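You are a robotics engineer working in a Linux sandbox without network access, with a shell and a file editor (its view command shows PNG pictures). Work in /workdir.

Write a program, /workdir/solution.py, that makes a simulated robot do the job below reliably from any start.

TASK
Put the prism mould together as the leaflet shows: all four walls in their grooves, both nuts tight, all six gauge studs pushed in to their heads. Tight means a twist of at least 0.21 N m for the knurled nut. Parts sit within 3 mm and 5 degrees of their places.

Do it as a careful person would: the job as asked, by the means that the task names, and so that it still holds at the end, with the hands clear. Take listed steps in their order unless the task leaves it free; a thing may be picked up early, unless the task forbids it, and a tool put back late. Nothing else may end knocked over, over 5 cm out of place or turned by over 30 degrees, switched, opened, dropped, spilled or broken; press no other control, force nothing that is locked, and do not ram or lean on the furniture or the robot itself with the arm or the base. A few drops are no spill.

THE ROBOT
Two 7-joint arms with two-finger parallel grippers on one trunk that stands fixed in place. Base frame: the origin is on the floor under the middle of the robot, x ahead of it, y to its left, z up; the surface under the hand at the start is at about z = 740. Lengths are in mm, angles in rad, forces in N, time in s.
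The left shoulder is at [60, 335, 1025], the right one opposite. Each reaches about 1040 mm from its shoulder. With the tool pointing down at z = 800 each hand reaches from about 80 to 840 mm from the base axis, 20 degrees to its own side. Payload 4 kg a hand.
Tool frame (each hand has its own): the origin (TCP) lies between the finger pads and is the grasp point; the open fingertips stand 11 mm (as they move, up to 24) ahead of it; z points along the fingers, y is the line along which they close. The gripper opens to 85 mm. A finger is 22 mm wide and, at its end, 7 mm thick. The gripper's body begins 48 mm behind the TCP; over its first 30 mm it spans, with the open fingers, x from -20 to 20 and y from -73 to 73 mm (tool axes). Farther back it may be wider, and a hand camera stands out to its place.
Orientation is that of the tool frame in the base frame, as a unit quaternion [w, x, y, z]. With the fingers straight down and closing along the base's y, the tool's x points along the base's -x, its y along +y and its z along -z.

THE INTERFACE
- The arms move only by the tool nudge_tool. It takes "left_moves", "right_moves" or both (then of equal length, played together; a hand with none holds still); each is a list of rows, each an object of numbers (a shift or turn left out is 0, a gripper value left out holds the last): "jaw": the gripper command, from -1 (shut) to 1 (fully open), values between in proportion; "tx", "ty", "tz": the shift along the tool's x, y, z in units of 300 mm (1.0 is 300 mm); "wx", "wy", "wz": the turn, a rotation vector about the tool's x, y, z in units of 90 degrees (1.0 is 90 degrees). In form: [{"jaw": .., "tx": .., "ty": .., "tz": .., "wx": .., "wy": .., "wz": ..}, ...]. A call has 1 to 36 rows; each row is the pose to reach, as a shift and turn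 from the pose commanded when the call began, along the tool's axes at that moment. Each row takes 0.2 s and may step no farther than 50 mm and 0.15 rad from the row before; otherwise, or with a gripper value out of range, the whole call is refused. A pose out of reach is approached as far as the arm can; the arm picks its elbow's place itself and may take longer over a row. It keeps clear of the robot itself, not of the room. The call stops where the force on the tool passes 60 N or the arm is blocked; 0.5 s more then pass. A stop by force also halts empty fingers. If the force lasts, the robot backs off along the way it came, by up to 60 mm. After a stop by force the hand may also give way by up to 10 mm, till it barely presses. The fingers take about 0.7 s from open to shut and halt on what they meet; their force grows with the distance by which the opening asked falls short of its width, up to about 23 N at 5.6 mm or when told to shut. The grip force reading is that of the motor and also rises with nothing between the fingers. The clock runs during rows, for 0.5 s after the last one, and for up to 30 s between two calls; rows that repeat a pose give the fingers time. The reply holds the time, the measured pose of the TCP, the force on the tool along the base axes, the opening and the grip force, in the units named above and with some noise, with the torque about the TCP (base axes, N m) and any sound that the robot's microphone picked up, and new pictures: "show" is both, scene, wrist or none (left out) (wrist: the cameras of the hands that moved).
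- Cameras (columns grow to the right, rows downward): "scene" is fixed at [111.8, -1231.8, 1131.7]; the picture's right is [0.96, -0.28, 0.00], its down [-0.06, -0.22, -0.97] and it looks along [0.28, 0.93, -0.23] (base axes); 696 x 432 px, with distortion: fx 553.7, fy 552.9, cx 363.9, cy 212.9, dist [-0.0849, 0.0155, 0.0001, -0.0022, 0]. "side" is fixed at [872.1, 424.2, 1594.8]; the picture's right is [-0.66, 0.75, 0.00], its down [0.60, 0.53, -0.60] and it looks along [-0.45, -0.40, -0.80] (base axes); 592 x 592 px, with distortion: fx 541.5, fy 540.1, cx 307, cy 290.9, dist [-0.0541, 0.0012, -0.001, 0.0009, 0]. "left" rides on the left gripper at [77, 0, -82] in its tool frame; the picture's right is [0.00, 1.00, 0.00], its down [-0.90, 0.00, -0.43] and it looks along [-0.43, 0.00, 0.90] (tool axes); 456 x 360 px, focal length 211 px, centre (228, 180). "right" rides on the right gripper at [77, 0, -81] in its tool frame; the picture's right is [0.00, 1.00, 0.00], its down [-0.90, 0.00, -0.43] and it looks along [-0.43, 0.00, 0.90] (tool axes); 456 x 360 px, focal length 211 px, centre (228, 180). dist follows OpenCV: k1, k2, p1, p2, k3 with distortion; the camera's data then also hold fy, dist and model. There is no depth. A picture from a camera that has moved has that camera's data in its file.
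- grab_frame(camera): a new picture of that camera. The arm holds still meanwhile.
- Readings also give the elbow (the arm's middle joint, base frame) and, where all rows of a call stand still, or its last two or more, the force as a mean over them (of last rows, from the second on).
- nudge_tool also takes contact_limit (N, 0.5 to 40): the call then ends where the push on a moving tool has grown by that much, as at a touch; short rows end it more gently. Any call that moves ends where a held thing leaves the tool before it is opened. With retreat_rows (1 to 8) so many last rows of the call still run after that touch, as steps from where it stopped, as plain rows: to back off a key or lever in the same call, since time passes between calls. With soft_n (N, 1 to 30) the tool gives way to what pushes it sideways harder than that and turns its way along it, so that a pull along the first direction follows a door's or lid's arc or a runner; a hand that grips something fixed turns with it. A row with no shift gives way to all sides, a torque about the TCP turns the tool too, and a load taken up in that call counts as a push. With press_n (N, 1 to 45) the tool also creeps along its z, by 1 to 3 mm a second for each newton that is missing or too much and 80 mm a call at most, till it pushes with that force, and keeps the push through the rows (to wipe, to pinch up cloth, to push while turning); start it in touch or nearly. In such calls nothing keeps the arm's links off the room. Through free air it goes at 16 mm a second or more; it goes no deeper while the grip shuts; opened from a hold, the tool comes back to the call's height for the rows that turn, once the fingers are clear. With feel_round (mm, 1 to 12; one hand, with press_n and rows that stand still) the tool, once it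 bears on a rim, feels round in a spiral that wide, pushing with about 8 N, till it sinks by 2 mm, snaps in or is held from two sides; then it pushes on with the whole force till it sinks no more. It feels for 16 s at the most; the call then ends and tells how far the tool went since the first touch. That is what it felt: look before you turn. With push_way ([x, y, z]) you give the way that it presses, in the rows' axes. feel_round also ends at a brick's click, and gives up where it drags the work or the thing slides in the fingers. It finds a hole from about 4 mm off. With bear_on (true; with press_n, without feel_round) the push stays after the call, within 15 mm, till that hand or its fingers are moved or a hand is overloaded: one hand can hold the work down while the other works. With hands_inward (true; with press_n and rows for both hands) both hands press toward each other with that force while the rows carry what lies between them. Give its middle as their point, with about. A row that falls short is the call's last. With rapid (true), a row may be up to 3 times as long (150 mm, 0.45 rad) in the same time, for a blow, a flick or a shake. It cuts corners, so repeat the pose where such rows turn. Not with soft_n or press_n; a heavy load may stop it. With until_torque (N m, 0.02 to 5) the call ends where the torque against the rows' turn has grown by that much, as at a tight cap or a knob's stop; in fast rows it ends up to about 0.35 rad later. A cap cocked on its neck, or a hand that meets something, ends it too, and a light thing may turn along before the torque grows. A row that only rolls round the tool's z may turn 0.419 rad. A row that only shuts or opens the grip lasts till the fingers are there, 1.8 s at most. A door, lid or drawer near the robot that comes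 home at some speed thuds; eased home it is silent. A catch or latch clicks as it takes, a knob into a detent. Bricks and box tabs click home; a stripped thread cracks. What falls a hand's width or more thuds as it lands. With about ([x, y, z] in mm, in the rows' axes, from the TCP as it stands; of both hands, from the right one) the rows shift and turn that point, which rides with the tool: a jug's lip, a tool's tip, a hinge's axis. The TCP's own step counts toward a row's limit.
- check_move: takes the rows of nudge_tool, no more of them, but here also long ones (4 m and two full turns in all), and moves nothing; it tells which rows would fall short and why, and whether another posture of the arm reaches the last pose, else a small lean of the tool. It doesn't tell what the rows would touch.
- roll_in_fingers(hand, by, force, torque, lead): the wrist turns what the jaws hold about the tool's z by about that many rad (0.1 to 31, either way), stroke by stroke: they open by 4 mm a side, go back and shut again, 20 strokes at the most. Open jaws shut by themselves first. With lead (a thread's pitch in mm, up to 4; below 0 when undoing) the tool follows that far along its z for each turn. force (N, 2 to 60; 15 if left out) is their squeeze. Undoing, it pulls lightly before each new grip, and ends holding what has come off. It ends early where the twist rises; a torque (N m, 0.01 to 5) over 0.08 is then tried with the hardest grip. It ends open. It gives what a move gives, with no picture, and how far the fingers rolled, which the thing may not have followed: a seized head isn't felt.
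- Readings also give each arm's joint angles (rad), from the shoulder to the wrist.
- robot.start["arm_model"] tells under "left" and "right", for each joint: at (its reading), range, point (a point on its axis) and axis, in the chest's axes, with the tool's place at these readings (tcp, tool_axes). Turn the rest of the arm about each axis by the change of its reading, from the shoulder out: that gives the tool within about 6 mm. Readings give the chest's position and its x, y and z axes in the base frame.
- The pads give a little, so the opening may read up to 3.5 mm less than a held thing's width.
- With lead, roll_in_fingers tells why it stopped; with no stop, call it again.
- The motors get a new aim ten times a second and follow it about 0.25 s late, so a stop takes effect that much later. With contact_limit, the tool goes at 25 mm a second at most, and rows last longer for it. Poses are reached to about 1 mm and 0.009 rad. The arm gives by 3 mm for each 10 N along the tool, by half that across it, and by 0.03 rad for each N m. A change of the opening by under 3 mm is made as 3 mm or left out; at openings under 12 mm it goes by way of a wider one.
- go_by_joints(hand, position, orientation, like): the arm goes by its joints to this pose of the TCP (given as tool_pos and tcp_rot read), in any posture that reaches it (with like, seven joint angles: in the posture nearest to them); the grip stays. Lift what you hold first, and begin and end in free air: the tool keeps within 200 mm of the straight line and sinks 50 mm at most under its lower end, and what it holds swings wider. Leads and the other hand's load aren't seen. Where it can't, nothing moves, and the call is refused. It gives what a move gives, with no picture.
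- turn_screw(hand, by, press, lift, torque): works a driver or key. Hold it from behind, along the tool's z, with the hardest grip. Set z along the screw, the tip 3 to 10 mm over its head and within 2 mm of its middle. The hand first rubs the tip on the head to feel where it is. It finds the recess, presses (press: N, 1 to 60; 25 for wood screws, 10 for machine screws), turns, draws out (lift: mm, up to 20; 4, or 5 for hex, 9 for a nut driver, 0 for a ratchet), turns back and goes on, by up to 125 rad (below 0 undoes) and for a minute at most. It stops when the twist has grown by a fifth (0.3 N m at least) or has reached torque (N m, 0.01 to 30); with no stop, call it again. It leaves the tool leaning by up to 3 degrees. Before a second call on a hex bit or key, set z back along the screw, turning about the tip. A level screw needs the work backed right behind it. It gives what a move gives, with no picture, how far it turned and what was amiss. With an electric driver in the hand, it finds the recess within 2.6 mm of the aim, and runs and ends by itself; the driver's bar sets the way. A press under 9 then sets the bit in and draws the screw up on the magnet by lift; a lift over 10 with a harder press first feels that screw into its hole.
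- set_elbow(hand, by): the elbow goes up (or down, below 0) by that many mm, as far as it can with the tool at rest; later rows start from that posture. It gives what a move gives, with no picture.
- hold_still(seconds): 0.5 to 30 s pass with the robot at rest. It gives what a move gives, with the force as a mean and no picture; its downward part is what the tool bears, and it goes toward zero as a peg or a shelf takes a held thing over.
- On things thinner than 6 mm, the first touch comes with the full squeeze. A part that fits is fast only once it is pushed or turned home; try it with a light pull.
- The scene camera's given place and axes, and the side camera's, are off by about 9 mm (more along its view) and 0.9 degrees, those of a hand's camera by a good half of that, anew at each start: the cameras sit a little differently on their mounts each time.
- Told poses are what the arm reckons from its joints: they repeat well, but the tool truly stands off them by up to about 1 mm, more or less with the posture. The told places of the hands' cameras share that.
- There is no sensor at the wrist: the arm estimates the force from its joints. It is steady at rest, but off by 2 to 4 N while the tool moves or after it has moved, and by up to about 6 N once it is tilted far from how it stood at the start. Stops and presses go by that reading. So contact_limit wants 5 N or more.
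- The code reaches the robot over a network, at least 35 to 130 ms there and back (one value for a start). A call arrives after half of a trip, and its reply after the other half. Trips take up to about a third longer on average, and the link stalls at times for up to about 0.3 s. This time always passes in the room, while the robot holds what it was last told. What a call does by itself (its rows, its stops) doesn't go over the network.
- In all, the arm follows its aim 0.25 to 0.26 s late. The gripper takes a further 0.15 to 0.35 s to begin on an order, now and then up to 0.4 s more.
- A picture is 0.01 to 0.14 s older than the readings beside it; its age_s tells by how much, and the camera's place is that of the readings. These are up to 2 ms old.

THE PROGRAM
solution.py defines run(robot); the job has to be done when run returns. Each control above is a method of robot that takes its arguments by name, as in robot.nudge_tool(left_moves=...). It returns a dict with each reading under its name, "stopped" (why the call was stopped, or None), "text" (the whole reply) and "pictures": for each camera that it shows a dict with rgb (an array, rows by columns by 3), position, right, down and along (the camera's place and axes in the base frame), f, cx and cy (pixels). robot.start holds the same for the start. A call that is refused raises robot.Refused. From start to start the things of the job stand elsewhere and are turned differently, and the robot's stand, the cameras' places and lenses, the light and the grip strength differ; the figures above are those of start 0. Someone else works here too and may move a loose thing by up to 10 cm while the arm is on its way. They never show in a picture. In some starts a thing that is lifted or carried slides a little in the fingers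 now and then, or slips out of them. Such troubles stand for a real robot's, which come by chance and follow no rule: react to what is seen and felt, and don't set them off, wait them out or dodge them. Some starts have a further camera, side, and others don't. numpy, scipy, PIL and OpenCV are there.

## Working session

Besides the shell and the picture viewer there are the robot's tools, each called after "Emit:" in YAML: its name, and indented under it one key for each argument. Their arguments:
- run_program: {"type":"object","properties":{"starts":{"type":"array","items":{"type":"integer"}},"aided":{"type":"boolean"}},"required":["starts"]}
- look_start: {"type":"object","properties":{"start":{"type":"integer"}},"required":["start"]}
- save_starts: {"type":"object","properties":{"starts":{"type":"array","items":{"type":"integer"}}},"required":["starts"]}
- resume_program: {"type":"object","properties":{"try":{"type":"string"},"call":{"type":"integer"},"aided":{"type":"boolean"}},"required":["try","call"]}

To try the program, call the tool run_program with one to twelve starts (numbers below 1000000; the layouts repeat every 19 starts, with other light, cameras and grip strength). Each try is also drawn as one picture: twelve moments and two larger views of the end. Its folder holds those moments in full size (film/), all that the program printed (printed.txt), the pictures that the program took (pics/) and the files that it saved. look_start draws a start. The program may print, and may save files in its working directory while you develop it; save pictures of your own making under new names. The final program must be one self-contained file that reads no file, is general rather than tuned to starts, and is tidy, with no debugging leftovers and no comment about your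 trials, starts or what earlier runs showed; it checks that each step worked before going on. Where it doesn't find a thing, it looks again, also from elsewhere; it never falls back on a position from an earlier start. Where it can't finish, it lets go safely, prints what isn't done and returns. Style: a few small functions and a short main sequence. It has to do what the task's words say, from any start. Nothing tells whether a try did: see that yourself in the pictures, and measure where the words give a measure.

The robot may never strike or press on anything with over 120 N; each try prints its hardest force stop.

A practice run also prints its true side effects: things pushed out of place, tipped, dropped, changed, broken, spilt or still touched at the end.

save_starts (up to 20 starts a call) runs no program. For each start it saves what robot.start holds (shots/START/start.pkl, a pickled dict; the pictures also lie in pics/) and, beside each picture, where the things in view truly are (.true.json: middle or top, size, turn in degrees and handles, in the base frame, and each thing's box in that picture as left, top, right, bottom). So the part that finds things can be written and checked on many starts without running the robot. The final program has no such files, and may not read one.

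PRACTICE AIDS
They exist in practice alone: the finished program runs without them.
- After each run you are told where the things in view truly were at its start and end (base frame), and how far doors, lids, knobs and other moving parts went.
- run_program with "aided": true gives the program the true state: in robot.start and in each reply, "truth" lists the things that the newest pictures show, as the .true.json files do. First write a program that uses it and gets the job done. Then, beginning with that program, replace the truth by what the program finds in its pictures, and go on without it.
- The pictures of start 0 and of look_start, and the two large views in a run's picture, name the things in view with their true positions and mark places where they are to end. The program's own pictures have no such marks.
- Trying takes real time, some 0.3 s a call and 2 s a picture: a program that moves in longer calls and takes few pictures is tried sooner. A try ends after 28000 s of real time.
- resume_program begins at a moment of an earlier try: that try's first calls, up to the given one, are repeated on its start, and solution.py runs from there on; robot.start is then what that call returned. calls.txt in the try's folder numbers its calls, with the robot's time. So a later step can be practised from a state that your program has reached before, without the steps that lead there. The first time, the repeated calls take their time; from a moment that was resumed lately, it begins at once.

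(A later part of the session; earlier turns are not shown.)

```bash
cd /workdir; cat src/c_w_find.py src/d_hand.py
```

```text
# ---------------------------------------------------------------- finding

REST_PLAY = spread((5, 4, 0.2), (0, 0, 6))
HEIGHTS = TABLE + np.arange(2, 100, 2.5)
CLEAR_SIGHT = 0.64


def on_table(points):
    return (points[..., 0] > 230) & (points[..., 0] < 1000) & (abs(points[..., 1]) < 750)


def likeness(shape, poses, views, count=130, others=()):
    """For each pose, how well the pictures show the shape's edges and colour there (0 to 1)."""
    samples = shape.samples[np.random.default_rng(0).permutation(len(shape.samples))[:count]].astype(np.float32)
    point, along, face1, face2 = (samples[:, k:k + 3] for k in (0, 3, 6, 9))
    sums = np.zeros((4, len(poses)))
    for view, first in itertools.product(views, range(0, len(poses), 1000)):
        relative = (inv(view.camera) @ poses[first:first + 1000]).astype(np.float32)
        rotation, origin = relative[:, :3, :3].transpose(0, 2, 1), relative[:, None, :3, 3]
        eye = -(rotation @ relative[:, :3, 3:])[..., 0]
        front1, front2 = eye @ face1.T > dot(point, face1), eye @ face2.T > dot(point, face2)
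        seen, top = point @ rotation + origin, shape.top @ rotation + origin
        edges, free = view.edge_at(seen, along @ rotation)
        weight = np.where(front1 != front2, 1, 0.5 * samples[:, 12] * front1) * free * view.unhidden(seen, others)
        inside = view.index(view.pixels(top))
        shown = view.free[inside] & view.unhidden(top, others)
        nearness = (300 / np.maximum(origin[:, 0, 2], 200)) ** 2
        sums[:, first:first + 1000] += nearness * np.array([
            dot(weight, edges), weight.sum(1), (view.colours[shape.colour][inside] & shown).sum(1), shown.sum(1)])
    return sums[0] / (sums[1] + 0.03 * count) * np.minimum(1, 1.5 * sums[2] / (sums[3] + 0.5))


def likeliest(shape, poses, views, count):
    poses = np.reshape(poses, (-1, 4, 4))
    return poses[np.argsort(-likeness(shape, poses, views, 60))[:count]]


def along_line(shape, a, b):
    """Frames on the line from a to b at which the middle of a long edge may lie."""
    length, line = norm(b - a), heading((a + b) / 2, b - a)
    if not (0.5 * shape.half[0] < length < 2.2 * shape.half[0] and on_table(a) and on_table(b)):
        return []
    play = max(shape.half[0] - length / 2, 0) + 3
    return [line @ shift(slide) for slide in np.linspace(-play, play, 2 + int(play / 2.5))]


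def resting_guesses(shape, rest, view):
    """Poses of a thing at rest: on each patch of brass, or with a long edge on a line of the picture."""
    if shape.colour == "brass":
        turned = np.array([turn("z", yaw) @ rest for yaw in range(0, 360, 360 if shape is NUT else 10)])
        return [pose for x, y, _ in view.ground(view.blobs("brass"), rest[2, 3]) for pose in shift(x, y) @ turned]
    poses, (low, high) = [], (shape.boxes[0, 0], np.maximum(shape.boxes[0, 1], shape.half * (1, 1, 0)))
    for _, y, z in apply(rest, [(0, y, z) for y in (low[1], high[1]) for z in (low[2], high[2])]):
        from_edge = np.array([turn("z", way) @ shift(0, -y, -z) @ rest for way in (0, 180)])
        for a, b in view.ground(view.segments.reshape(-1, 2), z).reshape(-1, 2, 3):
            poses += [pose for middle in along_line(shape, a, b) for pose in middle @ from_edge]
    return poses


def line_in_space(segment, view, views):
    """Of the lines that look like a segment of one view, the ends of the one that all views show best."""
    ends = np.stack([view.ground(segment, z) for z in HEIGHTS], 1).astype(np.float32)
    a, b = np.repeat(ends[0], len(HEIGHTS), 0)[:, None], np.tile(ends[1], (len(HEIGHTS), 1))[:, None]
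    points = a + np.linspace(0.05, 0.95, 8)[:, None] * (b - a)
    support = sum(dot(*other.edge_at(apply(inv(other.camera), points), (b - a) @ other.camera[:3, :3]))
                  for other in views)
    return a[support.argmax(), 0], b[support.argmax(), 0]


def fallen_bar_guesses(shape, view, views, others):
    """Poses of a bar at any slope and roll, with a long edge on a line that belongs to no known thing."""
    from_edge = np.array([turn("z", way) @ turn("x", roll) @ shift(0, y, -shape.half[2]) for way in (0, 180)
                          for roll in np.arange(0, 360, 7.5) for y in (-shape.half[1], shape.half[1])])
    poses = []
    for segment in view.segments[norm(view.segments[:, 0] - view.segments[:, 1], axis=1) > 22]:
        a, b = line_in_space(segment, view, views)
        middles = along_line(shape, a, b)
        if middles and all(other.distance(np.array([a, b])).max() > 3 for other in others):
            line = heading((a + b) / 2, b - a)
            rolls = inv(line) @ likeliest(shape, line @ from_edge, views, 6)
            poses += list(likeliest(shape, [middle @ rolls for middle in middles], views, 12))
    return poses


def fallen_brass_guesses(shape, view, views, others):
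    """Poses of a small part turned in any way, at the height where all views show a patch of brass."""
    turns = np.array([heading((0, 0, 0), (np.cos(yaw), np.sin(yaw), np.tan(slope))) @ turn("y", 90 * (shape is NUT))
                      for slope in np.arange(-90, 91, 15) * DEG
                      for yaw in np.arange(0, 360, 10 / max(np.cos(slope), 0.01)) * DEG])
    patches = [cv2.morphologyEx(np.uint8(each.colours["brass"]), cv2.MORPH_CLOSE, np.ones((11, 11))) for each in views]
    depths = [cv2.distanceTransform(patch, cv2.DIST_L2, 3) for patch in patches]
    poses = []
    for blob in view.blobs("brass"):
        points = np.vstack([view.ground([blob], z) for z in HEIGHTS])
        support = sum(np.sqrt(depth[other.index(other.project(points))]) for other, depth in zip(views, depths))
        points = points[np.argsort(-support)[:4]]
        if all(other.distance(points).max() > 1 for other in others):
            poses += list(likeliest(shape, [shift(*point) @ turns for point in points], views, 100))
    return poses


def askew_play(shape):
    return spread((3, 3, 3), (6, 3, 3) if shape in BARS else (15, 15, 15))


def best_fits(shape, poses, views, others, sigma, tries, reaches=(3, 2, 1.3)):
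    """Fit the likeliest of the poses that differ from each other; the clearest things come first."""
    poses = np.reshape(poses, (-1, 4, 4))
    scores, things = likeness(shape, poses, views), []
    while len(things) < tries and len(poses) and scores.max() > 0.2:
        thing = Thing(shape, poses[scores.argmax()])
        offsets = inv(thing.pose) @ poses
        facing = offsets[:, shape.facing, shape.facing]
        alike = (norm(offsets[:, :3, 3] / (3, 1, 1), axis=1) < 5) & ((abs(facing) if shape is WALL else facing) > 0.9)
        poses, scores = poses[~alike], scores[~alike]
        share = fit([thing], views, sigma, thing.pose if sigma[3] > DEG else None, others, reaches)
        thing.score = np.sqrt(share * likeness(shape, thing.pose[None], views, 600, others)[0])
        things.append(thing)
    found = []
    for thing in sorted(things, key=lambda thing: -thing.score):
        body = np.vstack([apply(thing.pose, shape.inside), thing.lowest + (0, 0, 3)])
        if body[:, 2].min() > TABLE and all(other.distance(body).min() > -0.5 for other in [*found, *others]):
            found.append(thing)
    return found


def find(shape, rests, views, count, others=(), least=CLEAR_SIGHT):
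    """Up to `count` things of this shape that lie in one of the given ways, the clearest first."""
    poses = [pose for view in views for pose in likeliest(
        shape, [guess for rest in rests for guess in resting_guesses(shape, rest, view)], [view], 400)]
    things = best_fits(shape, poses, views, others, REST_PLAY, 3 * count + 3) if count else []
    return [thing for thing in things if thing.score > least][:count]


def find_near(shape, poses, views, others, sigma):
    """The thing that the pictures show at or beside one of the poses, if there is one."""
    nearby = [shift(x, y) @ pose for pose in poses for x, y in itertools.product(range(-8, 9, 2), repeat=2)]
    return best_fits(shape, nearby, views, others, sigma, 4)[:1]


def find_fallen(shape, views, others):
    """Things of this shape that lie in any way at all, the clearest first."""
    guesses = fallen_bar_guesses if shape in BARS else fallen_brass_guesses
    poses = [pose for view in views for pose in guesses(shape, view, views, others)]
    return best_fits(shape, poses, views, others, askew_play(shape), 16, (5, 3, 2, 1.3))
# ---------------------------------------------------------------- arms

UPPER_ARM, FOREARM, WRIST_TO_TCP, LONGEST_SPAN = 420.8, 314.3, 309.5, 728.0
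FULL_OPENING, EMPTY = 85.0, 2.5
PARKED_JOINTS = [-0.55, 0.16, 0.0, 1.64, 0.0, 1.345, 2.29]


def split_turn(pose):
    """A tool's orientation as a yaw (degrees) and a lean from straight down (rotation vector)."""
    axis = np.cross((0, 0, -1), pose[:3, 2])
    lean = unit(axis) * np.arccos(np.clip(-pose[2, 2], -1, 1))
    upright = Rotation.from_rotvec(-lean).as_matrix() @ pose[:3, :3]
    return np.arctan2(-upright[1, 0], -upright[0, 0]) / DEG, lean


def tool_pose(position, yaw, lean=(0, 0, 0)):
    return twist(np.r_[position, lean]) @ turn("z", yaw) @ DOWN


def between(a, b, mm=40.0, radians=0.13, windings=0, ease=False):
    """Poses from a to b in a straight line, in steps no longer than those given."""
    (yaw_a, lean_a), (yaw_b, lean_b) = split_turn(a), split_turn(b)
    swing = (yaw_b - yaw_a + 180) % 360 - 180 + 360 * windings
    count = max(norm(b[:3, 3] - a[:3, 3]) / mm, (abs(swing) * DEG + norm(lean_b - lean_a)) / radians)
    steps = np.ones(max(1, int(np.ceil(count))))
    if ease and len(steps) > 1:
        steps = np.r_[0.4, steps, 0.4]
    return [tool_pose(a[:3, 3] + s * (b[:3, 3] - a[:3, 3]), yaw_a + s * swing, lean_a + s * (lean_b - lean_a))
            for s in np.cumsum(steps) / steps.sum()]


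class Hand:
    """One arm with its gripper and camera."""

    def __init__(self, robot, side):
        self.robot, self.side = robot, side
        self.sign = 1 if side == "left" else -1
        self.shoulder = np.add(robot.start["chest position"], robot.start["arm_model"][side]["point"][1])
        self.reply = robot.start
        self.mount, self.bias, self.calibrated = CAMERA_MOUNT, np.zeros(3), False
        self.mismatches, self.room_offset, self.tool_offset = [], np.eye(4), np.eye(4)
        self.held = self.grip = None
        self.first_view = self.view()
        self.aim = self.pose

    def read(self, name):
        return np.array(self.reply[f"{self.side}_{name}"])

    def told_pose(self):
        w, x, y, z = self.read("tcp_rot")
        return frame(Rotation.from_quat([x, y, z, w]).as_matrix(), self.read("tool_pos"))

    @property
    def pose(self):
        """The tool's pose, made to agree with the told places of its camera."""
        told, offset = self.told_pose(), self.room_offset
        return frame(offset[:3, :3] @ told[:3, :3], told[:3, 3] + offset[:3, 3] + self.bias)

    @property
    def opening(self):
        return float(self.read("grip_width"))

    def view(self):
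        """The newest picture. Its told place is off that of the tool by a part fixed in the room
        and a part that turns with the tool."""
        view, told = View(self, self.reply["pictures"][self.side]), self.told_pose()
        mismatch = twist_of(frame(view.told[:3, :3] @ told[:3, :3].T, view.told[:3, 3] - told[:3, 3]))
        self.mismatches.append(np.c_[np.eye(3), told[:3, :3], mismatch[:3], mismatch[3:]])
        terms, sums = np.hsplit(np.vstack(self.mismatches), [6])
        parts = np.linalg.solve(terms.T @ terms + np.diag([0.05] * 3 + [0.01] * 3), terms.T @ sums)
        self.room_offset, self.tool_offset = twist(parts[:3].T.ravel()), twist(parts[3:].T.ravel())
        return view

    def nudge(self, steps, opening=None, **options):
        """Play poses given relative to the tool; tells whether they ran without a stop."""
        rows = []
        for step in steps:
            v = twist_of(step) / np.repeat([300, np.pi / 2], 3)
            rows.append(dict(zip(("tx", "ty", "tz", "wx", "wy", "wz"), v.tolist())))
            if opening is not None:
                rows[-1]["jaw"] = float(np.clip(2 * opening / FULL_OPENING - 1, -1, 1))
        self.reply = self.robot.nudge_tool(**{f"{self.side}_moves": rows}, **options)
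        self.track(self.aim @ steps[-1])
        if self.held and self.opening < EMPTY:
            raise Trouble(f"the {self.release().shape.name} slipped out")
        return not self.reply["stopped"]

    def release(self):
        """Note that the hand holds nothing now; gives what it held."""
        part, self.held = self.held, None
        if part:
            part.pose = self.pose @ inv(self.grip)
        return part

    def track(self, aim):
        """Keep a smoothed estimate of the commanded pose, which the arm follows in coarse steps."""
        distance, angle = apart(aim, self.pose)
        if distance > 3 or angle > 1.2 or self.reply["stopped"]:
            self.aim = self.pose
        else:
            self.aim = aim @ twist(twist_of(inv(aim) @ self.pose) * np.repeat([0.4, 0.2], 3))

    def look(self):
        self.nudge([np.eye(4)], show="wrist")
        return self.view()

    def set_opening(self, opening):
        self.nudge([np.eye(4)] * 2, opening)

    def follow(self, path, opening=None, **options):
        """Go through poses given in the base frame; tells whether the last one was reached."""
        for chunk in np.array_split(path, -(-len(path) // 36)):
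            if not self.nudge(inv(self.aim) @ chunk, opening, **options):
                return False
            distance, angle = apart(self.pose, chunk[-1])
            if distance > 6 or angle > 3:
                return False
        return True

    def move(self, target, mm=40.0, radians=0.13, **options):
        return self.follow(between(self.aim, target, mm, radians, ease=True), **options)

    def unwind(self, pose):
        """Go to a pose by the joints, into the posture in which the arm is parked."""
        x, y, z, w = Rotation.from_matrix(pose[:3, :3]).as_quat().tolist()
        self.reply = self.robot.go_by_joints(hand=self.side, position=pose[:3, 3].tolist(),
                                             orientation=[w, x, y, z], like=PARKED_JOINTS)
        self.aim = self.pose

    def within_reach(self, pose):
        """The pose, leaned away from the shoulder as far as it takes to reach it."""
        outward = np.cross((0, 0, -1), unit(np.r_[(pose[:3, 3] - self.shoulder)[:2], 0]))
        for lean in np.arange(0, 45, 0.5):
            leaned = frame(twist(np.r_[0, 0, 0, outward * lean * DEG])[:3, :3] @ pose[:3, :3], pose[:3, 3])
            if self.posture(leaned)[0] < LONGEST_SPAN:
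                break
        return leaned

    def posture(self, pose):
        """With the elbow up: the shoulder's distance to the wrist, the wrist's bend and its spin."""
        axis = pose[:3, 2]
        span = pose[:3, 3] - WRIST_TO_TCP * axis - self.shoulder
        length = norm(span)
        along = span / length
        up = unit(np.array([0, 0, 1.0]) - along * along[2])
        cosine = np.clip((length ** 2 + FOREARM ** 2 - UPPER_ARM ** 2) / (2 * length * FOREARM), -1, 1)
        forearm = along * cosine - up * np.sqrt(1 - cosine ** 2)
        spin = np.arctan2(forearm @ pose[:3, 1], forearm @ pose[:3, 0])
        return length, np.arccos(forearm @ axis), -spin

    def strain(self, pose):
        """How awkward a pose is for the arm: 0 is easy, infinite is out of reach."""
        length, bend, spin = self.posture(pose)
        if not 270 < length < LONGEST_SPAN + 8 or not 0.25 < bend < 1.95 or abs(spin) > 2.88:
            return np.inf
        return (max(0, length - 690) / 12 + 20 * (length > LONGEST_SPAN)
                + max(0, abs(spin) - 2.5) * 4 + max(0, bend - 1.8) * 10)

    def sweep(self, corners):
        """A path through the poses that turns the way round which the last joint allows."""
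        spin = self.sign * self.read("joint angles")[6]
        path, here = [], self.aim
        for corner in corners:
            options = []
            for windings in (0, -1, 1):
                leg = between(here, corner, windings=windings, ease=True)
                spins = np.unwrap([spin] + [self.posture(pose)[2] for pose in [here] + leg])
                options.append((abs(spins[-1]), spins[-1], leg))
            _, spin, leg = min(options, key=lambda option: option[0])
            path, here = path + leg, corner
        return path
```

```bash
cd /workdir; cat src/e_bench.py src/f_handle.py
```

```text
# ---------------------------------------------------------------- knowing the table

RESTS = {BASE: [shift(z=TABLE + BASE_THICKNESS)], LEAFLET: [shift(z=TABLE + 132.7) @ turn("x", 59.3)],
         PLATE: [shift(z=TABLE + 20)], WALL: [shift(z=TABLE + 20), shift(z=TABLE + 26)],
         NUT: [shift(z=TABLE + 9.7)], STUD: [shift(z=TABLE + 7)]}
COUNTS = {LEAFLET: 1, PLATE: 2, WALL: 4, NUT: 2, STUD: 6}
MOUNT_PLAY = spread((5, 5, 5), (0.6, 0.6, 0.6))
BASE_PLAY = spread((10, 10, 0.3), (0, 0, 3))
OVER_ALL = TABLE + 82


class Bench:
    """The two hands and what is known of the things on the table."""

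    def __init__(self, robot):
        self.robot = robot
        self.hands = [Hand(robot, "right"), Hand(robot, "left")]
        self.things, self.lost, self.unclear, self.overviews, self.failed_grips = [], [], [], [], []
        self.second_look = False

    @property
    def base(self):
        return self.things[0]

    @property
    def mould(self):
        return [thing for thing in self.things if thing.placed]

    def loose(self, shape):
        return [thing for thing in self.things if thing.shape is shape and not (thing.placed or thing.askew)]

    def missing(self, shape):
        return COUNTS[shape] - sum(thing.shape is shape for thing in self.things)

    def move_mould(self, pose):
        change = pose @ inv(self.base.pose)
        for part in self.mould:
            part.pose = change @ part.pose

    def other(self, hand):
        return self.hands[hand is self.hands[0]]

    def bare(self, points):
        """Whether the pictures show empty table at all of these points."""
        votes = np.zeros(len(points))
        for view in self.overviews:
            where = view.index(view.project(points))
            votes += view.free[where] * np.where(view.colours["table"][where], 1, -0.5)
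        return (votes > 0).all()

    def vacate(self, part):
        """Note that the table is bare where a part lay directly on it."""
        for view in self.overviews if part.lowest[2] < TABLE + 3 else ():
            view.colours["table"] |= view.silhouette(part, 12)

    def clearance(self, points, but=None):
        """The least distance from the points to the table top or to a thing."""
        least = points[:, 2].min(initial=np.inf) - TABLE
        for thing in self.things:
            near = norm(points - thing.at, axis=1) < norm(thing.shape.boxes, axis=2).max() + 30
            if thing is not but and near.any():
                least = min(least, thing.distance(points[near]).min())
        return least


def carried_points(hand):
    """Points of the hand and of what it holds, in the tool's frame."""
    points = hand_points(round(hand.opening) if hand.held else FULL_OPENING)
    if hand.held:
        points = np.vstack([points, apply(inv(hand.grip), hand.held.shape.points)])
    return points


def raised(hand, pose, floor=OVER_ALL):
    """The pose, lifted till the hand and its load are above the floor."""
    return hand.within_reach(shift(z=max(0, floor - apply(pose, carried_points(hand))[:, 2].min())) @ pose)


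def travel(bench, hand, target, opening=None):
    """Bring the tool to a pose over the top of everything, going round the leaflet if need be."""
    def drawn_back(pose):
        return shift(x=min(0, 520 - pose[0, 3])) @ pose

    points = carried_points(hand)
    if not hand.move(raised(hand, hand.aim), 20):
        raise Trouble("the hand is held back")
    for floor, detour in ((OVER_ALL, False), (OVER_ALL, True), (OVER_ALL + 100, True), (OVER_ALL + 200, True)):
        start, end = raised(hand, hand.aim, floor), raised(hand, target, floor)
        path = hand.sweep([start, drawn_back(start), drawn_back(end), end] if detour else [end])
        if min(bench.clearance(apply(pose, points), hand.held) for pose in path) > 7:
            break
    else:
        raise Trouble("there is no free way for the hand")
    if not hand.follow(path + between(end, target, 25, ease=True), opening):
        raise Trouble("the arm did not get where it was sent")


def park(bench, hand):
    """Bring an empty hand to the side, and its arm back into the usual posture if it has left that."""
    parking = tool_pose((380, hand.sign * 520, 1060), hand.sign * 80)
    with suppress(Trouble):
        if apart(hand.pose, parking)[0] > 20:
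            travel(bench, hand, parking, FULL_OPENING)
    if apart(hand.pose, parking)[0] > 20 or abs(hand.read("joint angles") - PARKED_JOINTS).max() > 1.3:
        note("unwind", hand.side, hand.pose[:3, 3], hand.read("joint angles"))
        hand.move(shift(z=max(0, 1000 - hand.aim[2, 3])) @ hand.aim, 20, contact_limit=30)
        if hand.pose[2, 3] < 900:
            raise Trouble("the hand is held back")
        hand.unwind(parking)
        note("unwound", hand.pose[:3, 3], hand.read("joint angles"))


def take_over(bench, hand):
    """Get the other hand out of the way."""
    park(bench, bench.other(hand))


def view_of(bench, hand, point, distance, yaw):
    """A picture of a point from about the given distance and side."""
    outward = np.cross((0, 0, -1), unit(np.r_[(point - hand.shoulder)[:2], 0]))
    options = []
    for swing, lean in itertools.product((0, 20, -20, 40, -40, 70, -70), (0, 10, 20, 30, 40)):
        pose = tool_pose((0, 0, 0), yaw + swing, outward * lean * DEG)
        pose[:3, 3] = point - apply(pose @ CAMERA_MOUNT, unit(np.array([0, -0.33, 1])) * distance)
        if bench.clearance(apply(pose, carried_points(hand))) > 25:
            options.append((hand.strain(pose) + abs(swing) / 20 + lean / 10, pose))
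    if cheapest(options)[0] == np.inf:
        return []
    travel(bench, hand, cheapest(options)[1], FULL_OPENING)
    return [hand.look()]


def side_views(bench, hand, offsets):
    """Pictures from where the hand is and from either side of that."""
    middle, views = hand.aim, []
    sideways = unit(middle[:3, 1] * (1, 1, 0))
    for offset in offsets:
        pose = hand.within_reach(shift(*sideways * offset) @ middle)
        if offset == 0 or bench.clearance(apply(pose, carried_points(hand)), hand.held) > 5:
            hand.move(pose, 20)
            views.append(hand.look())
    return views


def overview(bench, hand, swing):
    """Pictures of the hand's half of the table."""
    take_over(bench, hand)
    stations = ((460, 430, 90), (720, 420, 40), (720, 130, 0), (430, 170, 90))
    return [view for x, y, yaw in stations
            for view in view_of(bench, hand, np.array([x, hand.sign * y, TABLE]), 385, hand.sign * (yaw + swing))]


def find_base(views):
    """The base, seen by a camera that is not yet calibrated."""
    hand, trials = views[0].hand, []
    guesses = [thing for view in views for thing in find(BASE, RESTS[BASE], [view], 1, least=0.3)]
    for guess, quarter in itertools.product(sorted(guesses, key=lambda thing: -thing.score)[:4], (0, 90)):
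        pose = guess.pose @ turn("z", quarter)
        share = fit([Thing(BASE, pose)], views, BASE_PLAY, reaches=(10, 7, 5, 3, 2, 1.3), mount_sigma=MOUNT_PLAY)
        trials.append((-share, pose))
        hand.mount = CAMERA_MOUNT
    if not trials:
        raise Trouble("the base is not in sight")
    return Thing(BASE, cheapest(trials)[1])


def calibrate(bench, hand, views, swing):
    """Find how the camera sits on the hand from these pictures and more of the base; gives all of them.
    The base has to appear on either side of the picture, or its turn can't be told from the camera's."""
    base = find_base(views)
    for yaw, aside in hand.sign * (np.array([(20, 80), (110, -80), (200, 80), (280, -80)]) + (swing, 0)):
        views = views + view_of(bench, hand, base.at + apply(turn("z", yaw), (0, aside, 0)), 290, yaw)
    share = fit([base], views, BASE_PLAY, reaches=(20, 14, 10, 7, 5, 3, 2, 1.3, 1.3), mount_sigma=MOUNT_PLAY)
    known = bench.other(hand).calibrated and norm(bench.base.at - base.at) < 8
    note("calibrate", hand.side, share, base.at, known and fmt(inv(bench.base.pose) @ base.pose), fmt(inv(CAMERA_MOUNT) @ hand.mount))
    if share < 0.8 or (known and 0.7 < apart(bench.base.pose, base.pose)[1] < 179.3):
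        for each in bench.hands:
            each.mount, each.calibrated = CAMERA_MOUNT, False
        raise Trouble("the pictures of the base do not agree")
    hand.calibrated = base.placed = True
    if known:
        hand.bias = (bench.base.at - base.at) * (1, 1, 0)
        hand.aim = hand.pose
    else:
        bench.things = [base]
    return views


def see_mould(bench, views, play=1.0):
    """Measure where the mould stands, and tell how well the pictures agree with that."""
    level = shift(z=RESTS[BASE][0][2, 3] - bench.base.at[2]) @ upright(bench.base.pose) @ inv(bench.base.pose)
    landmarks = [part for part in bench.mould if part.shape in (BASE, PLATE)]
    others = [thing for thing in bench.things if thing is not views[0].hand.held and thing not in landmarks]
    group = [Thing(part.shape, level @ part.pose) for part in landmarks]
    share = fit(group, views, spread((play, play, 1), (0.15, 0.15, 0.3 * play)), others=others)
    note("mould", share, fmt(inv(bench.base.pose) @ group[0].pose), group[0].at)
    bench.move_mould(group[0].pose)
    return share


def find_mould(bench, views):
    """Find the mould where it was or wherever it has been moved to."""
    before, trials = bench.base.pose, []
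    for pose in [before] + [base.pose for base in find(BASE, RESTS[BASE], views, 2, least=0.3)]:
        bench.move_mould(nearest([pose @ turn("z", yaw) for yaw in range(0, 360, 90)], before))
        see_mould(bench, views, 1 if pose is before else 4)
        trials.append((-see_mould(bench, views) - 0.03 * (pose is before), bench.base.pose))
    doubt, pose = cheapest(trials)
    bench.move_mould(pose if doubt < -0.55 else before)
    if doubt >= -0.55:
        raise Trouble("the mould is not in sight")


def among(thing, things):
    return any(other.shape is thing.shape and norm((other.at - thing.at) * (1, 1, 0.5)) < 5 for other in things)


def take_stock(bench, views):
    """Find the loose things. After the first time, only those that still lie where they did are taken as
    found; the other finds, and the last places of what has gone, are kept for a closer look."""
    before, first = [thing for thing in bench.things if not thing.placed], not bench.overviews
    resting = [thing for thing in before if not thing.askew]
    lost = [thing for thing in bench.lost if bench.missing(thing.shape)]
    bench.things, bench.unclear, bench.overviews = bench.mould + bench.loose(LEAFLET), [], views
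    for shape in COUNTS:
        for thing in find(shape, RESTS[shape], views, bench.missing(shape), bench.things, least=0.45):
            sure = among(thing, resting) or (thing.score > CLEAR_SIGHT and (first or shape is LEAFLET))
            (bench.things if sure else bench.unclear).append(thing)
        for view in views if shape is LEAFLET else ():
            view.ignore(bench.loose(LEAFLET))
        note("stock", shape.name, *[f"{t.at.round()} {t.score:.2f}{'?' * (t in bench.unclear)}" for t in bench.things + bench.unclear if t.shape is shape and not t.placed])
    bench.lost = [thing for thing in before if not among(thing, bench.things)] + lost


def look_round(bench, swing):
    """Find the mould and the loose things."""
    views = []
    for hand in bench.hands:
        park(bench, hand)
    for hand in bench.hands:
        seen = overview(bench, hand, swing)
        views += seen if hand.calibrated else calibrate(bench, hand, seen + [hand.first_view] * (not swing), swing)
    find_mould(bench, views)
    take_stock(bench, views)


# ---------------------------------------------------------------- choosing grips

Grip = namedtuple("Grip", "cost pose width")
Move = namedtuple("Move", "cost hand grip goal part approach", defaults=[None] * 5)
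TWINS = {shape: [turn("z", yaw) for yaw in range(0, 360, step)]
         for shape, step in ((PLATE, 360), (WALL, 180), (NUT, 15), (STUD, 360))}
GAP = 14


def grip_at(cost, x, z, pitch, width, face=np.eye(4), spin=0):
    """A grip with the fingertips at a point under a face, leaning about the line along which they close."""
    tool = shift(x, 0, z) @ turn("y", pitch) @ DOWN @ turn("z", spin) @ shift(z=-fingertip(width))
    return Grip(cost, face @ tool, width)


def grips(shape, slides=(0, -12, 12)):
    """The ways to hold a part from its top."""
    ways = []
    for pitch in range(-28, 29, 7):
        cost, sine = abs(pitch) / 7, np.sin(pitch * DEG)
        corner = 11 * abs(sine)
        if shape is NUT:
            ways.append(grip_at(7 * cost, 0, max(-6, corner - 7.5), pitch, 28))
        elif shape is STUD:
            x = -3.5 - max(pitch, 0) * 0.42
            ways += [grip_at(cost, x, corner - 4.7, pitch, 15, spin=spin) for spin in (0, 180)]
        elif shape is WALL:
            ways += [grip_at(cost + abs(x) / 4, x - 13 * sine, corner - 5, pitch, 10) for x in slides]
        else:
            ways += [grip_at(cost + abs(x) / 4, x - 13 * sine, 6, pitch, 16, turn("z", yaw))
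                     for x in slides for yaw in (0, 180)]
    return ways


def approaches(shape, grip):
    """The tool's poses at a part that end in this grip once the fingers have turned it square, with their costs."""
    pads = apply(grip.pose, (0, 0, fingertip(grip.width) - 7))
    rolls = {NUT: (0,), STUD: (0, 4, -4, 8, -8)}.get(shape, (0, 6, -6, 12, -12))
    return [(abs(roll) / 2, twin @ shift(*pads - grip.pose[:3, 2] * abs(roll) / 4) @ turn("x", roll)
             @ shift(*-pads) @ grip.pose) for roll in rolls for twin in TWINS[shape]]


def resemblance(tool, other):
    """2 for the same pose of the tool, and up to 1 for one that has its fingertips in nearly the same places."""
    tips, others = (apply(pose, [(0, 20, 20), (0, -20, 20)]) for pose in (tool, other))
    distance = norm(tips[:, None] - others, axis=2).min(1).max()
    return max(0, 1 - distance / 25) + np.less(apart(tool, other), 5).all()


def effort(bench, hand, part, tool, width, rise):
    """What it costs to have the opened hand at a part; infinite if it cannot be there."""
    lean = np.arccos(np.clip(-tool[2, 2], -1, 1)) / DEG
    strain = max(hand.strain(tool), hand.strain(shift(z=rise) @ tool)) + max(lean / 40, lean - 39)
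    if strain == np.inf or lean > 52:
        return np.inf
    points = apply(tool, hand_points(round(width) + GAP))
    room = bench.clearance(points[points[:, 2] > TABLE + 8], part)
    if room < 1 or points[:, 2].min() < TABLE + 0.5:
        return np.inf
    failures = sum(resemblance(tool, other) for other in bench.failed_grips)
    return strain + max(0, 6 - room) * (part.shape is not STUD or room < 2) + 3.5 * failures


def deliveries(bench, part, pose, rise):
    """The ways to leave a part at a pose, the best first; the camera should be over the mould."""
    goals = [(abs(roll) / 15, pose @ twin @ turn("x", roll)) for twin in TWINS[part.shape]
             for roll in (range(-30, 31, 10) if part.shape is STUD else (0,))]
    moves = []
    for hand, grip in itertools.product(bench.hands, grips(part.shape)):
        price, goal = cheapest((price + effort(bench, hand, part, goal @ grip.pose, grip.width, rise)
                                + norm((goal @ grip.pose @ CAMERA_MOUNT)[:2, 3] - bench.base.at[:2]) / 100, goal)
                               for price, goal in goals)
        if price < np.inf:
            moves.append(Move(grip.cost + price, hand, grip, goal))
    return sorted(moves, key=lambda move: move.cost)


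def best_move(bench, part, start, moves):
    """The cheapest of these moves once the taking of a part lying at a pose is counted in."""
    best = Move(np.inf)
    for move in moves:
        for price, approach in approaches(part.shape, move.grip) if move.cost < best.cost else ():
            if move.cost + price < best.cost:
                price += effort(bench, move.hand, part, start @ approach, move.grip.width, 12)
                best = cheapest([best, move._replace(cost=move.cost + price, part=part, approach=approach)])
    return best


def free_spots(bench, part, rest):
    """Poses in which the part could rest on bare table, those between the two arms first."""
    x, y = part.shape.half[:2] + ((10, 28) if part.shape in BARS else (20, 35))
    patch = np.array(list(itertools.product(np.linspace(-x, x, 9), np.linspace(-y, y, 5), [TABLE])))
    spots = itertools.product(range(380, 730, 35), range(-490, 500, 35))
    for spot in sorted(spots, key=lambda spot: norm(np.subtract(spot, (430, 0)))):
        for pose in (shift(*spot) @ turn("z", yaw) for yaw in range(0, 360, 90)):
            points = apply(pose, patch)
            if bench.clearance(points + (0, 0, 12), part) > 11 and bench.bare(points):
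                yield pose @ rest


def plan(bench, shape, moves):
    """Which part to take for one of these moves, and whether it goes straight there or first to a better spot."""
    parts = bench.loose(shape)
    relay = Move(np.inf)
    direct = cheapest([relay] + [best_move(bench, part, part.pose, moves) for part in parts])
    for part in parts[:3] if moves and direct.cost > moves[0].cost + 6 else ():
        for spot in itertools.islice(free_spots(bench, part, RESTS[shape][0]), 24):
            onward = best_move(bench, part, spot, moves).cost + 4
            if onward + 1 < min(direct.cost, relay.cost - 2):
                move = best_move(bench, part, part.pose, deliveries(bench, part, spot, 20))
                relay = cheapest([relay, move._replace(cost=move.cost + onward)])
    note("plan", shape.name, direct.cost, relay.cost)
    return cheapest([direct, relay]), direct.cost <= relay.cost


# ---------------------------------------------------------------- holding

BRASS_SLIDE = spread((0.1, 0.2, 1.5), (0.1, 1.5, 0.15))
SLIDES = {PLATE: [(spread((1, 0.2, 1.5), (0.1, 8, 0.15)), 5), (spread((1.5, 0.2, 1.5), (0.1, 1.5, 0.15)), 0.5)],
          WALL: [(spread((0.1, 0.2, 1.5), (0.1, 8, 0.15)), 9)], NUT: [(BRASS_SLIDE, 1)], STUD: [(BRASS_SLIDE, 1)]}


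def at_rest(part):
    """The poses in which the part would lie as it should where it is."""
    return [shift(z=-part.at[2]) @ upright(part.pose) @ rest for rest in RESTS[part.shape]]


def look_closely(bench, hand, part):
    """Measure a part from just above it."""
    views = side_views(bench, hand, (38, -38, 0) if part.shape is WALL or part.askew else (0,))
    poses, sigma = ([part.pose], askew_play(part.shape) / 2) if part.askew else (at_rest(part), REST_PLAY)
    seen = find_near(part.shape, poses, views, [thing for thing in bench.things if thing is not part], sigma)
    note("close look", *[f"{t.score:.2f} {fmt(inv(part.pose) @ t.pose)}" for t in seen])
    if not seen or seen[0].score < 0.55:
        bench.things.remove(part)
        bench.lost.insert(0, part)
        raise Trouble(f"the {part.shape.name} is no longer where it was")
    part.pose = shift(z=max(0, TABLE - 0.5 - seen[0].lowest[2])) @ seen[0].pose


def close_on(bench, hand, part, target, grip):
    """Bring the open fingers round a part and shut them."""
    hand.move(hand.within_reach(target @ shift(z=-36)), 15, opening=grip.width + GAP)
    hand.set_opening(grip.width + GAP)
    if hand.move(target, 5, contact_limit=10):
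        hand.set_opening(0)
    note("gripped", hand.opening, hand.read("gripper_force"), fmt(inv(target) @ hand.pose))
    if not (-4 < hand.opening - grip.width < 3 or (part.askew and part.shape is STUD and hand.opening > EMPTY)):
        bench.failed_grips.append(target)
        raise Trouble(f"the fingers missed the {part.shape.name}")
    hand.held = part
    hand.grip = grip.pose @ twist(twist_of(inv(target) @ hand.pose) * (1, 0, 1, 0, 1, 0))


def take_hold(bench, move, look=True):
    hand, part = move.hand, move.part
    note("==", part.shape.name, hand.side, part.at, "width", move.grip.width, "cost", move.cost, "lean", split_turn(part.pose @ move.approach)[1] / DEG)
    take_over(bench, hand)
    travel(bench, hand, hand.within_reach(shift(z=76) @ part.pose @ move.approach), FULL_OPENING)
    if look:
        look_closely(bench, hand, part)
    close_on(bench, hand, part, part.pose @ move.approach, move.grip)
    lengthwise = 0.1 if part.shape is WALL else 2
    hand.grip = measure_grip(bench, hand, hand.look(), spread((lengthwise, 0.8, 0.1), (0.1, 0.05, 0.4)))


def pick(bench, move):
    take_hold(bench, move)
    bench.vacate(move.part)
    move.hand.move(move.hand.within_reach(shift(z=25) @ move.hand.pose), 6)


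def measure_grip(bench, hand, view, sigma):
    """The tool's pose in the frame of the held part, as a picture shows it."""
    part = Thing(hand.held.shape, view.tool @ inv(hand.grip))
    if abs(hand.grip[1, 1]) > 0.9:
        pads = frame(part.pose[:3, :3], apply(view.tool, (0, 0, 16)))
        fit([part], [view], sigma, about=pads, others=bench.mould, reaches=(6, 3, 2, 1.3))
    note("held", fmt(hand.grip @ inv(view.tool) @ part.pose), hand.opening, hand.read("ft_force"))
    return inv(part.pose) @ view.tool


def see_held(bench, hand, views):
    """Follow the part if its ends have moved in the fingers beyond doubt, and mask it in the views."""
    part = hand.held
    ends = np.outer((-1, 1), part.shape.half * (1, 0, 0))
    for sigma, doubt in SLIDES[part.shape]:
        grip = measure_grip(bench, hand, views[-1], sigma)
        if abs(apply(hand.grip @ inv(grip), ends) - ends).max() > doubt:
            note("   moved")
            hand.grip = grip
            break
    for view in views:
        part.pose = view.tool @ inv(hand.grip)
        view.ignore([part])


def let_go(hand, distance=24):
    """Open the fingers and draw them back."""
    hand.set_opening(hand.opening + (GAP if hand.release() else 6))
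    hand.move(hand.within_reach(hand.aim @ shift(z=-distance)), 8)


def set_down(bench, hand, spot):
    part = hand.held
    travel(bench, hand, hand.within_reach(shift(z=50) @ spot @ hand.grip))
    see_held(bench, hand, [hand.look()])
    if hand.move(hand.within_reach(shift(z=6) @ spot @ hand.grip), 5, contact_limit=8):
        hand.move(shift(z=-1.5) @ spot @ hand.grip, 1.5, contact_limit=6)
    let_go(hand, 32)
    part.pose, part.askew = spot, spot[2, 2] < 0.9
```

```bash
cd /workdir; cat src/g_assemble.py
```

```text
# ---------------------------------------------------------------- assembling

PLATE_PLAY = np.array([-0.35, -0.15, 0])
PUSH = {PLATE: 12, WALL: 18, NUT: 7, STUD: 18}
SEAT_PLAY = {PLATE: spread((0.4, 0.4, 2), (0.2, 1, 0.2)), WALL: spread((0.5, 0.4, 2), (0.3, 1, 0.2)),
             NUT: spread((0.5, 0.5, 2), (1, 1, 0)), STUD: spread((2, 0.4, 0.4), (20, 1, 1))}
SEATED = 1.6


class Place:
    """Where a part belongs on the base, the way out of there, and how far out it meets each hole.
    The detour tells how the part is borne aside at each distance on its way in."""

    def __init__(self, bench, shape, seat, out, mouths, detour=lambda distance: np.eye(4)):
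        self.bench, self.shape, self.mouths, self.detour = bench, shape, mouths, detour
        self.seat = self.local = seat
        self.out, self.filled, self.tries = np.array(out, float), False, 0

    def short_by(self, distance, offset=(0, 0, 0)):
        return self.bench.base.pose @ self.detour(distance) @ shift(*self.out * distance + offset) @ self.local

    def outward(self, distance):
        return shift(*self.bench.base.pose[:3, :3] @ self.out * distance)

    def gaps(self, pose):
        """How far each end of a part at this pose still stands out."""
        ends = np.outer((-0.9, 0.9), self.shape.half * (self.shape in BARS, 0, 0))
        return (apply(inv(self.bench.base.pose) @ pose, ends) - apply(self.local, ends)) @ self.out

    def holds(self, part):
        """Whether a part is far enough in here to be taken home; a jammed one is better taken out."""
        if self.filled or part.shape is not self.shape or (self.tries % 3 == 2 and part.shape is not NUT):
            return False
        gaps = self.gaps(part.pose)
        aligned = self.outward(gaps.mean()) @ self.bench.base.pose @ self.seat
        distance, angle = apart(nearest(part.pose @ np.array(TWINS[self.shape]), aligned), aligned)
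        return distance < 2.5 and angle < 10 and -3 < gaps.max() < self.mouths[-1] - 4


def away_from_nut(side, distance):
    """A nut overhangs the outer groove beside it, so a plate is borne away from it as far as the pins allow."""
    return shift(*side[:3, :3] @ unit(PLATE_PLAY) * np.interp(distance, (8, 13), (2.2, 0)))


def end_first(x, distance):
    """A wall dips one end into its groove and bears against it till the other end is in, too.
    An outer wall also leans away from the nut that overhangs that other end."""
    sign, outer = np.sign(x), abs(x) > 50
    lean = outer * np.interp(distance, (0, 5, 20, 26, 31), (0, 1, 2.2, 3.5, 5))
    aside = outer * np.interp(distance, (50.5, 53), (0, 2))
    along = np.interp(distance, (26, 32, 42, 44.5), (0.3, 1.3, 1.3, -1))
    dip = np.interp(distance, (30, 44), (0, 3))
    return (shift(x - sign * aside, sign * along, 36) @ turn("y", -sign * lean) @ shift(-x, -84 * sign, distance - 36)
            @ turn("x", -sign * dip) @ shift(0, 84 * sign, -distance))


def leaflet_places(bench):
    """The places in the leaflet's order."""
    sides, up = (np.eye(4), turn("z", 180)), (0, 0, 1)
    plates = [side @ shift(0, -88, 20) @ shift(*PLATE_PLAY) for side in sides]
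    return ([Place(bench, PLATE, plate, up, (55, 20), partial(away_from_nut, plate)) for plate in plates]
            + [Place(bench, NUT, side @ shift(92, -88, 49.7), up, (15,)) for side in sides]
            + [Place(bench, WALL, shift(x, 0, 20) @ turn("z", 90), up, (40,), partial(end_first, x)) for x in GROOVES]
            + [Place(bench, STUD, plate @ shift(x, -18, 0) @ turn("z", 90), -plate[:3, 1], (25,))
               for plate in plates for x in GAUGE_HOLES])


def observe(hand, place, views, new=None):
    """Look at the held part and the mould together; tells how far the part still has to go."""
    new = new or [hand.look()]
    see_held(place.bench, hand, new)
    views[:] = views[:3] + new
    if see_mould(place.bench, views) < 0.5:
        raise Trouble("the mould is no longer where it was")
    note("   off", fmt(inv(place.bench.base.pose @ place.local) @ hand.held.pose), "gap", place.gaps(hand.held.pose))
    return place.gaps(hand.held.pose).max()


def held_gaps(hand, place):
    return place.gaps(hand.pose @ inv(hand.grip))


def feed(hand, place, start, end, limit, sway=0.0):
    """Bring the part along its way. With a sway it circles a little to find its hole; a wall only goes to and fro."""
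    count = 2 + int(abs(end - start) * (3.3 if sway else 0.5))
    path = []
    for k, distance in enumerate(np.linspace(start, end, count)):
        radius = sway * (0.35 + 0.65 * abs(np.sin(0.37 * k))) * (2 < k < count - 1)
        offset = radius * np.array([np.cos(k), np.sin(k) * (place.shape is not WALL), 0])
        path.append(hand.within_reach(place.short_by(distance, offset) @ hand.grip))
    return hand.follow(between(hand.aim, path[0], 4, 0.03) + path[1:], contact_limit=limit)


def back_out(hand, place, mouth):
    """Draw the held part back from a hole's mouth; the first stroke partly goes into relaxing the arm."""
    for _ in range(2):
        distance = max(0, mouth + 6 - held_gaps(hand, place).min())
        hand.move(hand.within_reach(place.outward(distance) @ hand.aim), 4, contact_limit=30)
        hand.aim = hand.pose


def line_up(hand, place, views):
    """Hold the part just before its first hole and look at it there."""
    hand.move(hand.within_reach(place.short_by(place.mouths[0] + 6) @ hand.grip), 5, contact_limit=10)
    observe(hand, place, views)


def thread_on(hand, place, views):
    """Take a plate or a nut onto each of its pins, swaying more widely at each try."""
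    line_up(hand, place, views)
    for mouth in place.mouths:
        for sway in (0.9, 1.5, 2.2, 3.0):
            note("attempt", mouth, sway)
            feed(hand, place, held_gaps(hand, place).max(), mouth + 2.5, 10)
            feed(hand, place, mouth + 2.5, mouth - 6, 12, sway)
            if observe(hand, place, views) < mouth - 3.7:
                break
            back_out(hand, place, mouth)
        else:
            raise Trouble(f"the {place.shape.name} does not find its way in")


def poke_in(hand, place, views):
    """Take a stud into its hole, aiming round about where that seems to be till it slides in."""
    line_up(hand, place, views)
    grip = hand.grip
    for down, aside in np.vstack([(0, 0), circle(1.5, 6), circle(2.8, 8)]) + (0.4, 0):
        note("attempt 25", down, aside)
        hand.grip = shift(0, aside, -down) @ grip
        feed(hand, place, 30, 28, 10)
        feed(hand, place, 28, 19, 12)
        note("   off", fmt(inv(place.bench.base.pose @ place.local) @ hand.pose @ inv(hand.grip)))
        if held_gaps(hand, place).max() < 21.3:
            feed(hand, place, 19, 12, 12)
            if held_gaps(hand, place).max() < 15.5:
                return
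        back_out(hand, place, 25)
    raise Trouble("the gauge stud does not find its way in")


def level(hand, place):
    """Stand the held wall on the plates beside its grooves; gives its height and slope in the fingers as a grip."""
    stand = place.bench.base.pose @ shift(-16 * np.sign(place.seat[0, 3]), 0, 40) @ place.local
    for grip in [shift(along) @ hand.grip for along in (0, -3, 3, -6, 6)]:
        above = hand.within_reach(shift(z=18) @ stand @ grip)
        hand.move(above, 8)
        if not hand.move(hand.within_reach(shift(z=-8) @ stand @ grip), 1.8, contact_limit=13):
            note("level", fmt(inv(stand) @ hand.pose @ inv(grip)), (grip - hand.grip)[0, 3])
            hand.grip = twist(twist_of(inv(stand) @ hand.pose @ inv(grip)) * (0, 0, 1, 0, 1, 0)) @ grip
            return hand.grip
        hand.move(above, 8)
    raise Trouble("the wall does not come to stand on the plates")


def slot_in(hand, place, views):
    """Take a wall into both of its grooves."""
    for sway in (1.6, 2.0, 2.5):
        note("attempt", sway)
        felt = level(hand, place)
        observe(hand, place, views)
        hand.grip = felt
        feed(hand, place, 57, 51, 10)
        if feed(hand, place, 51, 33, 20, sway):
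            feed(hand, place, 33, 22, 18)
        if observe(hand, place, views) < 33:
            return
        back_out(hand, place, 40)
    raise Trouble("the wall does not find its way in")


def insert(bench, hand, place):
    """Take the held part to its place and start it there."""
    views = []
    travel(bench, hand, raised(hand, place.short_by(place.mouths[0] + 9) @ hand.grip))
    try:
        observe(hand, place, views, side_views(bench, hand, (32, -32, 0)))
        {WALL: slot_in, STUD: poke_in}.get(place.shape, thread_on)(hand, place, views)
    except Trouble:
        if hand.held:
            bench.failed_grips.append(bench.base.pose @ place.local @ hand.grip)
            back_out(hand, place, place.mouths[0])
        raise


def tighten(hand):
    """Run the held nut down and twist it tight."""
    def roll(**options):
        hand.reply = hand.robot.roll_in_fingers(hand=hand.side, lead=1.0, **options)
        hand.aim = hand.pose
        return "twist" in (hand.reply["stopped"] or "")

    hand.release()
    if not any(roll(by=31.0, force=15, torque=0.23) for _ in range(6)):
        raise Trouble("the nut does not come tight")
    roll(by=2.0, force=30, torque=0.3)


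def check(bench, hand, place, part):
    """Look at a part that was let go, from other sides if need be; tells how far it stands out of its place."""
    hand.move(raised(hand, hand.aim), 15, opening=FULL_OPENING)
    gap = max(0, place.gaps(part.pose).mean())
    for yaw in (None, 150, 70):
        views = view_of(bench, hand, place.short_by(0)[:3, 3], 200, hand.sign * yaw) if yaw else []
        views += side_views(bench, hand, (45, -45) if views else (45, -45, 0))
        see_mould(bench, views)
        part.pose = place.outward(gap) @ bench.base.pose @ place.local
        share = fit([part], views, SEAT_PLAY[part.shape], part.pose, bench.things, (6, 3, 2, 1.3))
        note("seated", share, fmt(inv(bench.base.pose @ place.local) @ part.pose), place.gaps(part.pose))
        if share > 0.62:
            return place.gaps(part.pose).max()
    raise Trouble(f"the {part.shape.name} is not in its place")


def press(hand, place, part):
    """Push the end that stands out with the shut fingertips."""
    gaps = place.gaps(part.pose)
    if part.shape is STUD:
        touch = shift(-21 - 20 * max(0, -hand.grip[0, 2]), 0, -3)
    else:
        touch = shift((-58, 58)[gaps.argmax()], 0, 20)
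    tool = place.bench.base.pose @ place.local @ touch @ frame(hand.grip[:3, :3]) @ shift(z=-fingertip(0))
    before = place.outward(gaps.max() + 6) @ tool
    travel(place.bench, hand, raised(hand, before), 0)
    if hand.move(hand.within_reach(before), 5, contact_limit=10):
        hand.move(place.outward(-8) @ tool, 1.5, contact_limit=30)
        part.pose = place.outward(max(0, gaps.mean() - apart(before, hand.pose)[0] + 6)) @ place.short_by(0)
    hand.move(hand.within_reach(place.outward(6) @ hand.aim), 5)
    hand.move(raised(hand, hand.aim), 15)


def finish(bench, hand, place):
    """Take the held part home, let go and see that it sits."""
    part = hand.held
    place.tries += 1
    feed(hand, place, held_gaps(hand, place).max(), -3, PUSH[part.shape])
    if part.shape is NUT:
        tighten(hand)
    let_go(hand, 32 if part.shape is WALL else 24)
    presses = 0 if part.shape is NUT else 3
    while check(bench, hand, place, part) > SEATED:
        if not presses:
            raise Trouble(f"the {part.shape.name} does not go home")
        press(hand, place, part)
        presses -= 1
    part.pose, part.placed, part.askew, place.filled = bench.base.pose @ place.local, True, False, True


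def ways_into(bench, place, part, rise):
    """The moves that leave a part in a place; a nut is only turned by an upright tool."""
    moves = deliveries(bench, part, bench.base.pose @ place.seat, rise)
    return [move for move in moves if part.shape is not NUT or move.grip.pose[2, 2] < -0.999]


def fetch(bench, place):
    """Bring a loose part and start it in its place; gives the hand that holds it."""
    parts = bench.loose(place.shape)
    moves = ways_into(bench, place, parts[0], (place.mouths[0] - 4) * place.out[2]) if parts else []
    for _ in range(4) if moves else ():
        move, direct = plan(bench, place.shape, moves)
        if move.cost == np.inf:
            rescue(bench, parts[0])
            continue
        pick(bench, move)
        if direct:
            place.local = inv(bench.base.pose) @ move.goal
            insert(bench, move.hand, place)
            return move.hand
        set_down(bench, move.hand, move.goal)
    raise Trouble(f"no {place.shape.name} can be brought to its place")


def take_up(bench, place, part):
    """Take hold of a part that is already started in its place; gives the hand."""
    for move in ways_into(bench, place, part, 0)[:1]:
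        place.local = inv(bench.base.pose) @ move.goal
        part.pose = place.outward(place.gaps(part.pose).mean()) @ move.goal
        take_hold(bench, move._replace(part=part, approach=move.grip.pose), look=False)
        return move.hand
    raise Trouble(f"no hand can reach the {part.shape.name}")


def fill(bench, place):
    started = [thing for thing in bench.things if thing.askew and place.holds(thing)]
    finish(bench, take_up(bench, place, started[0]) if started else fetch(bench, place), place)
```

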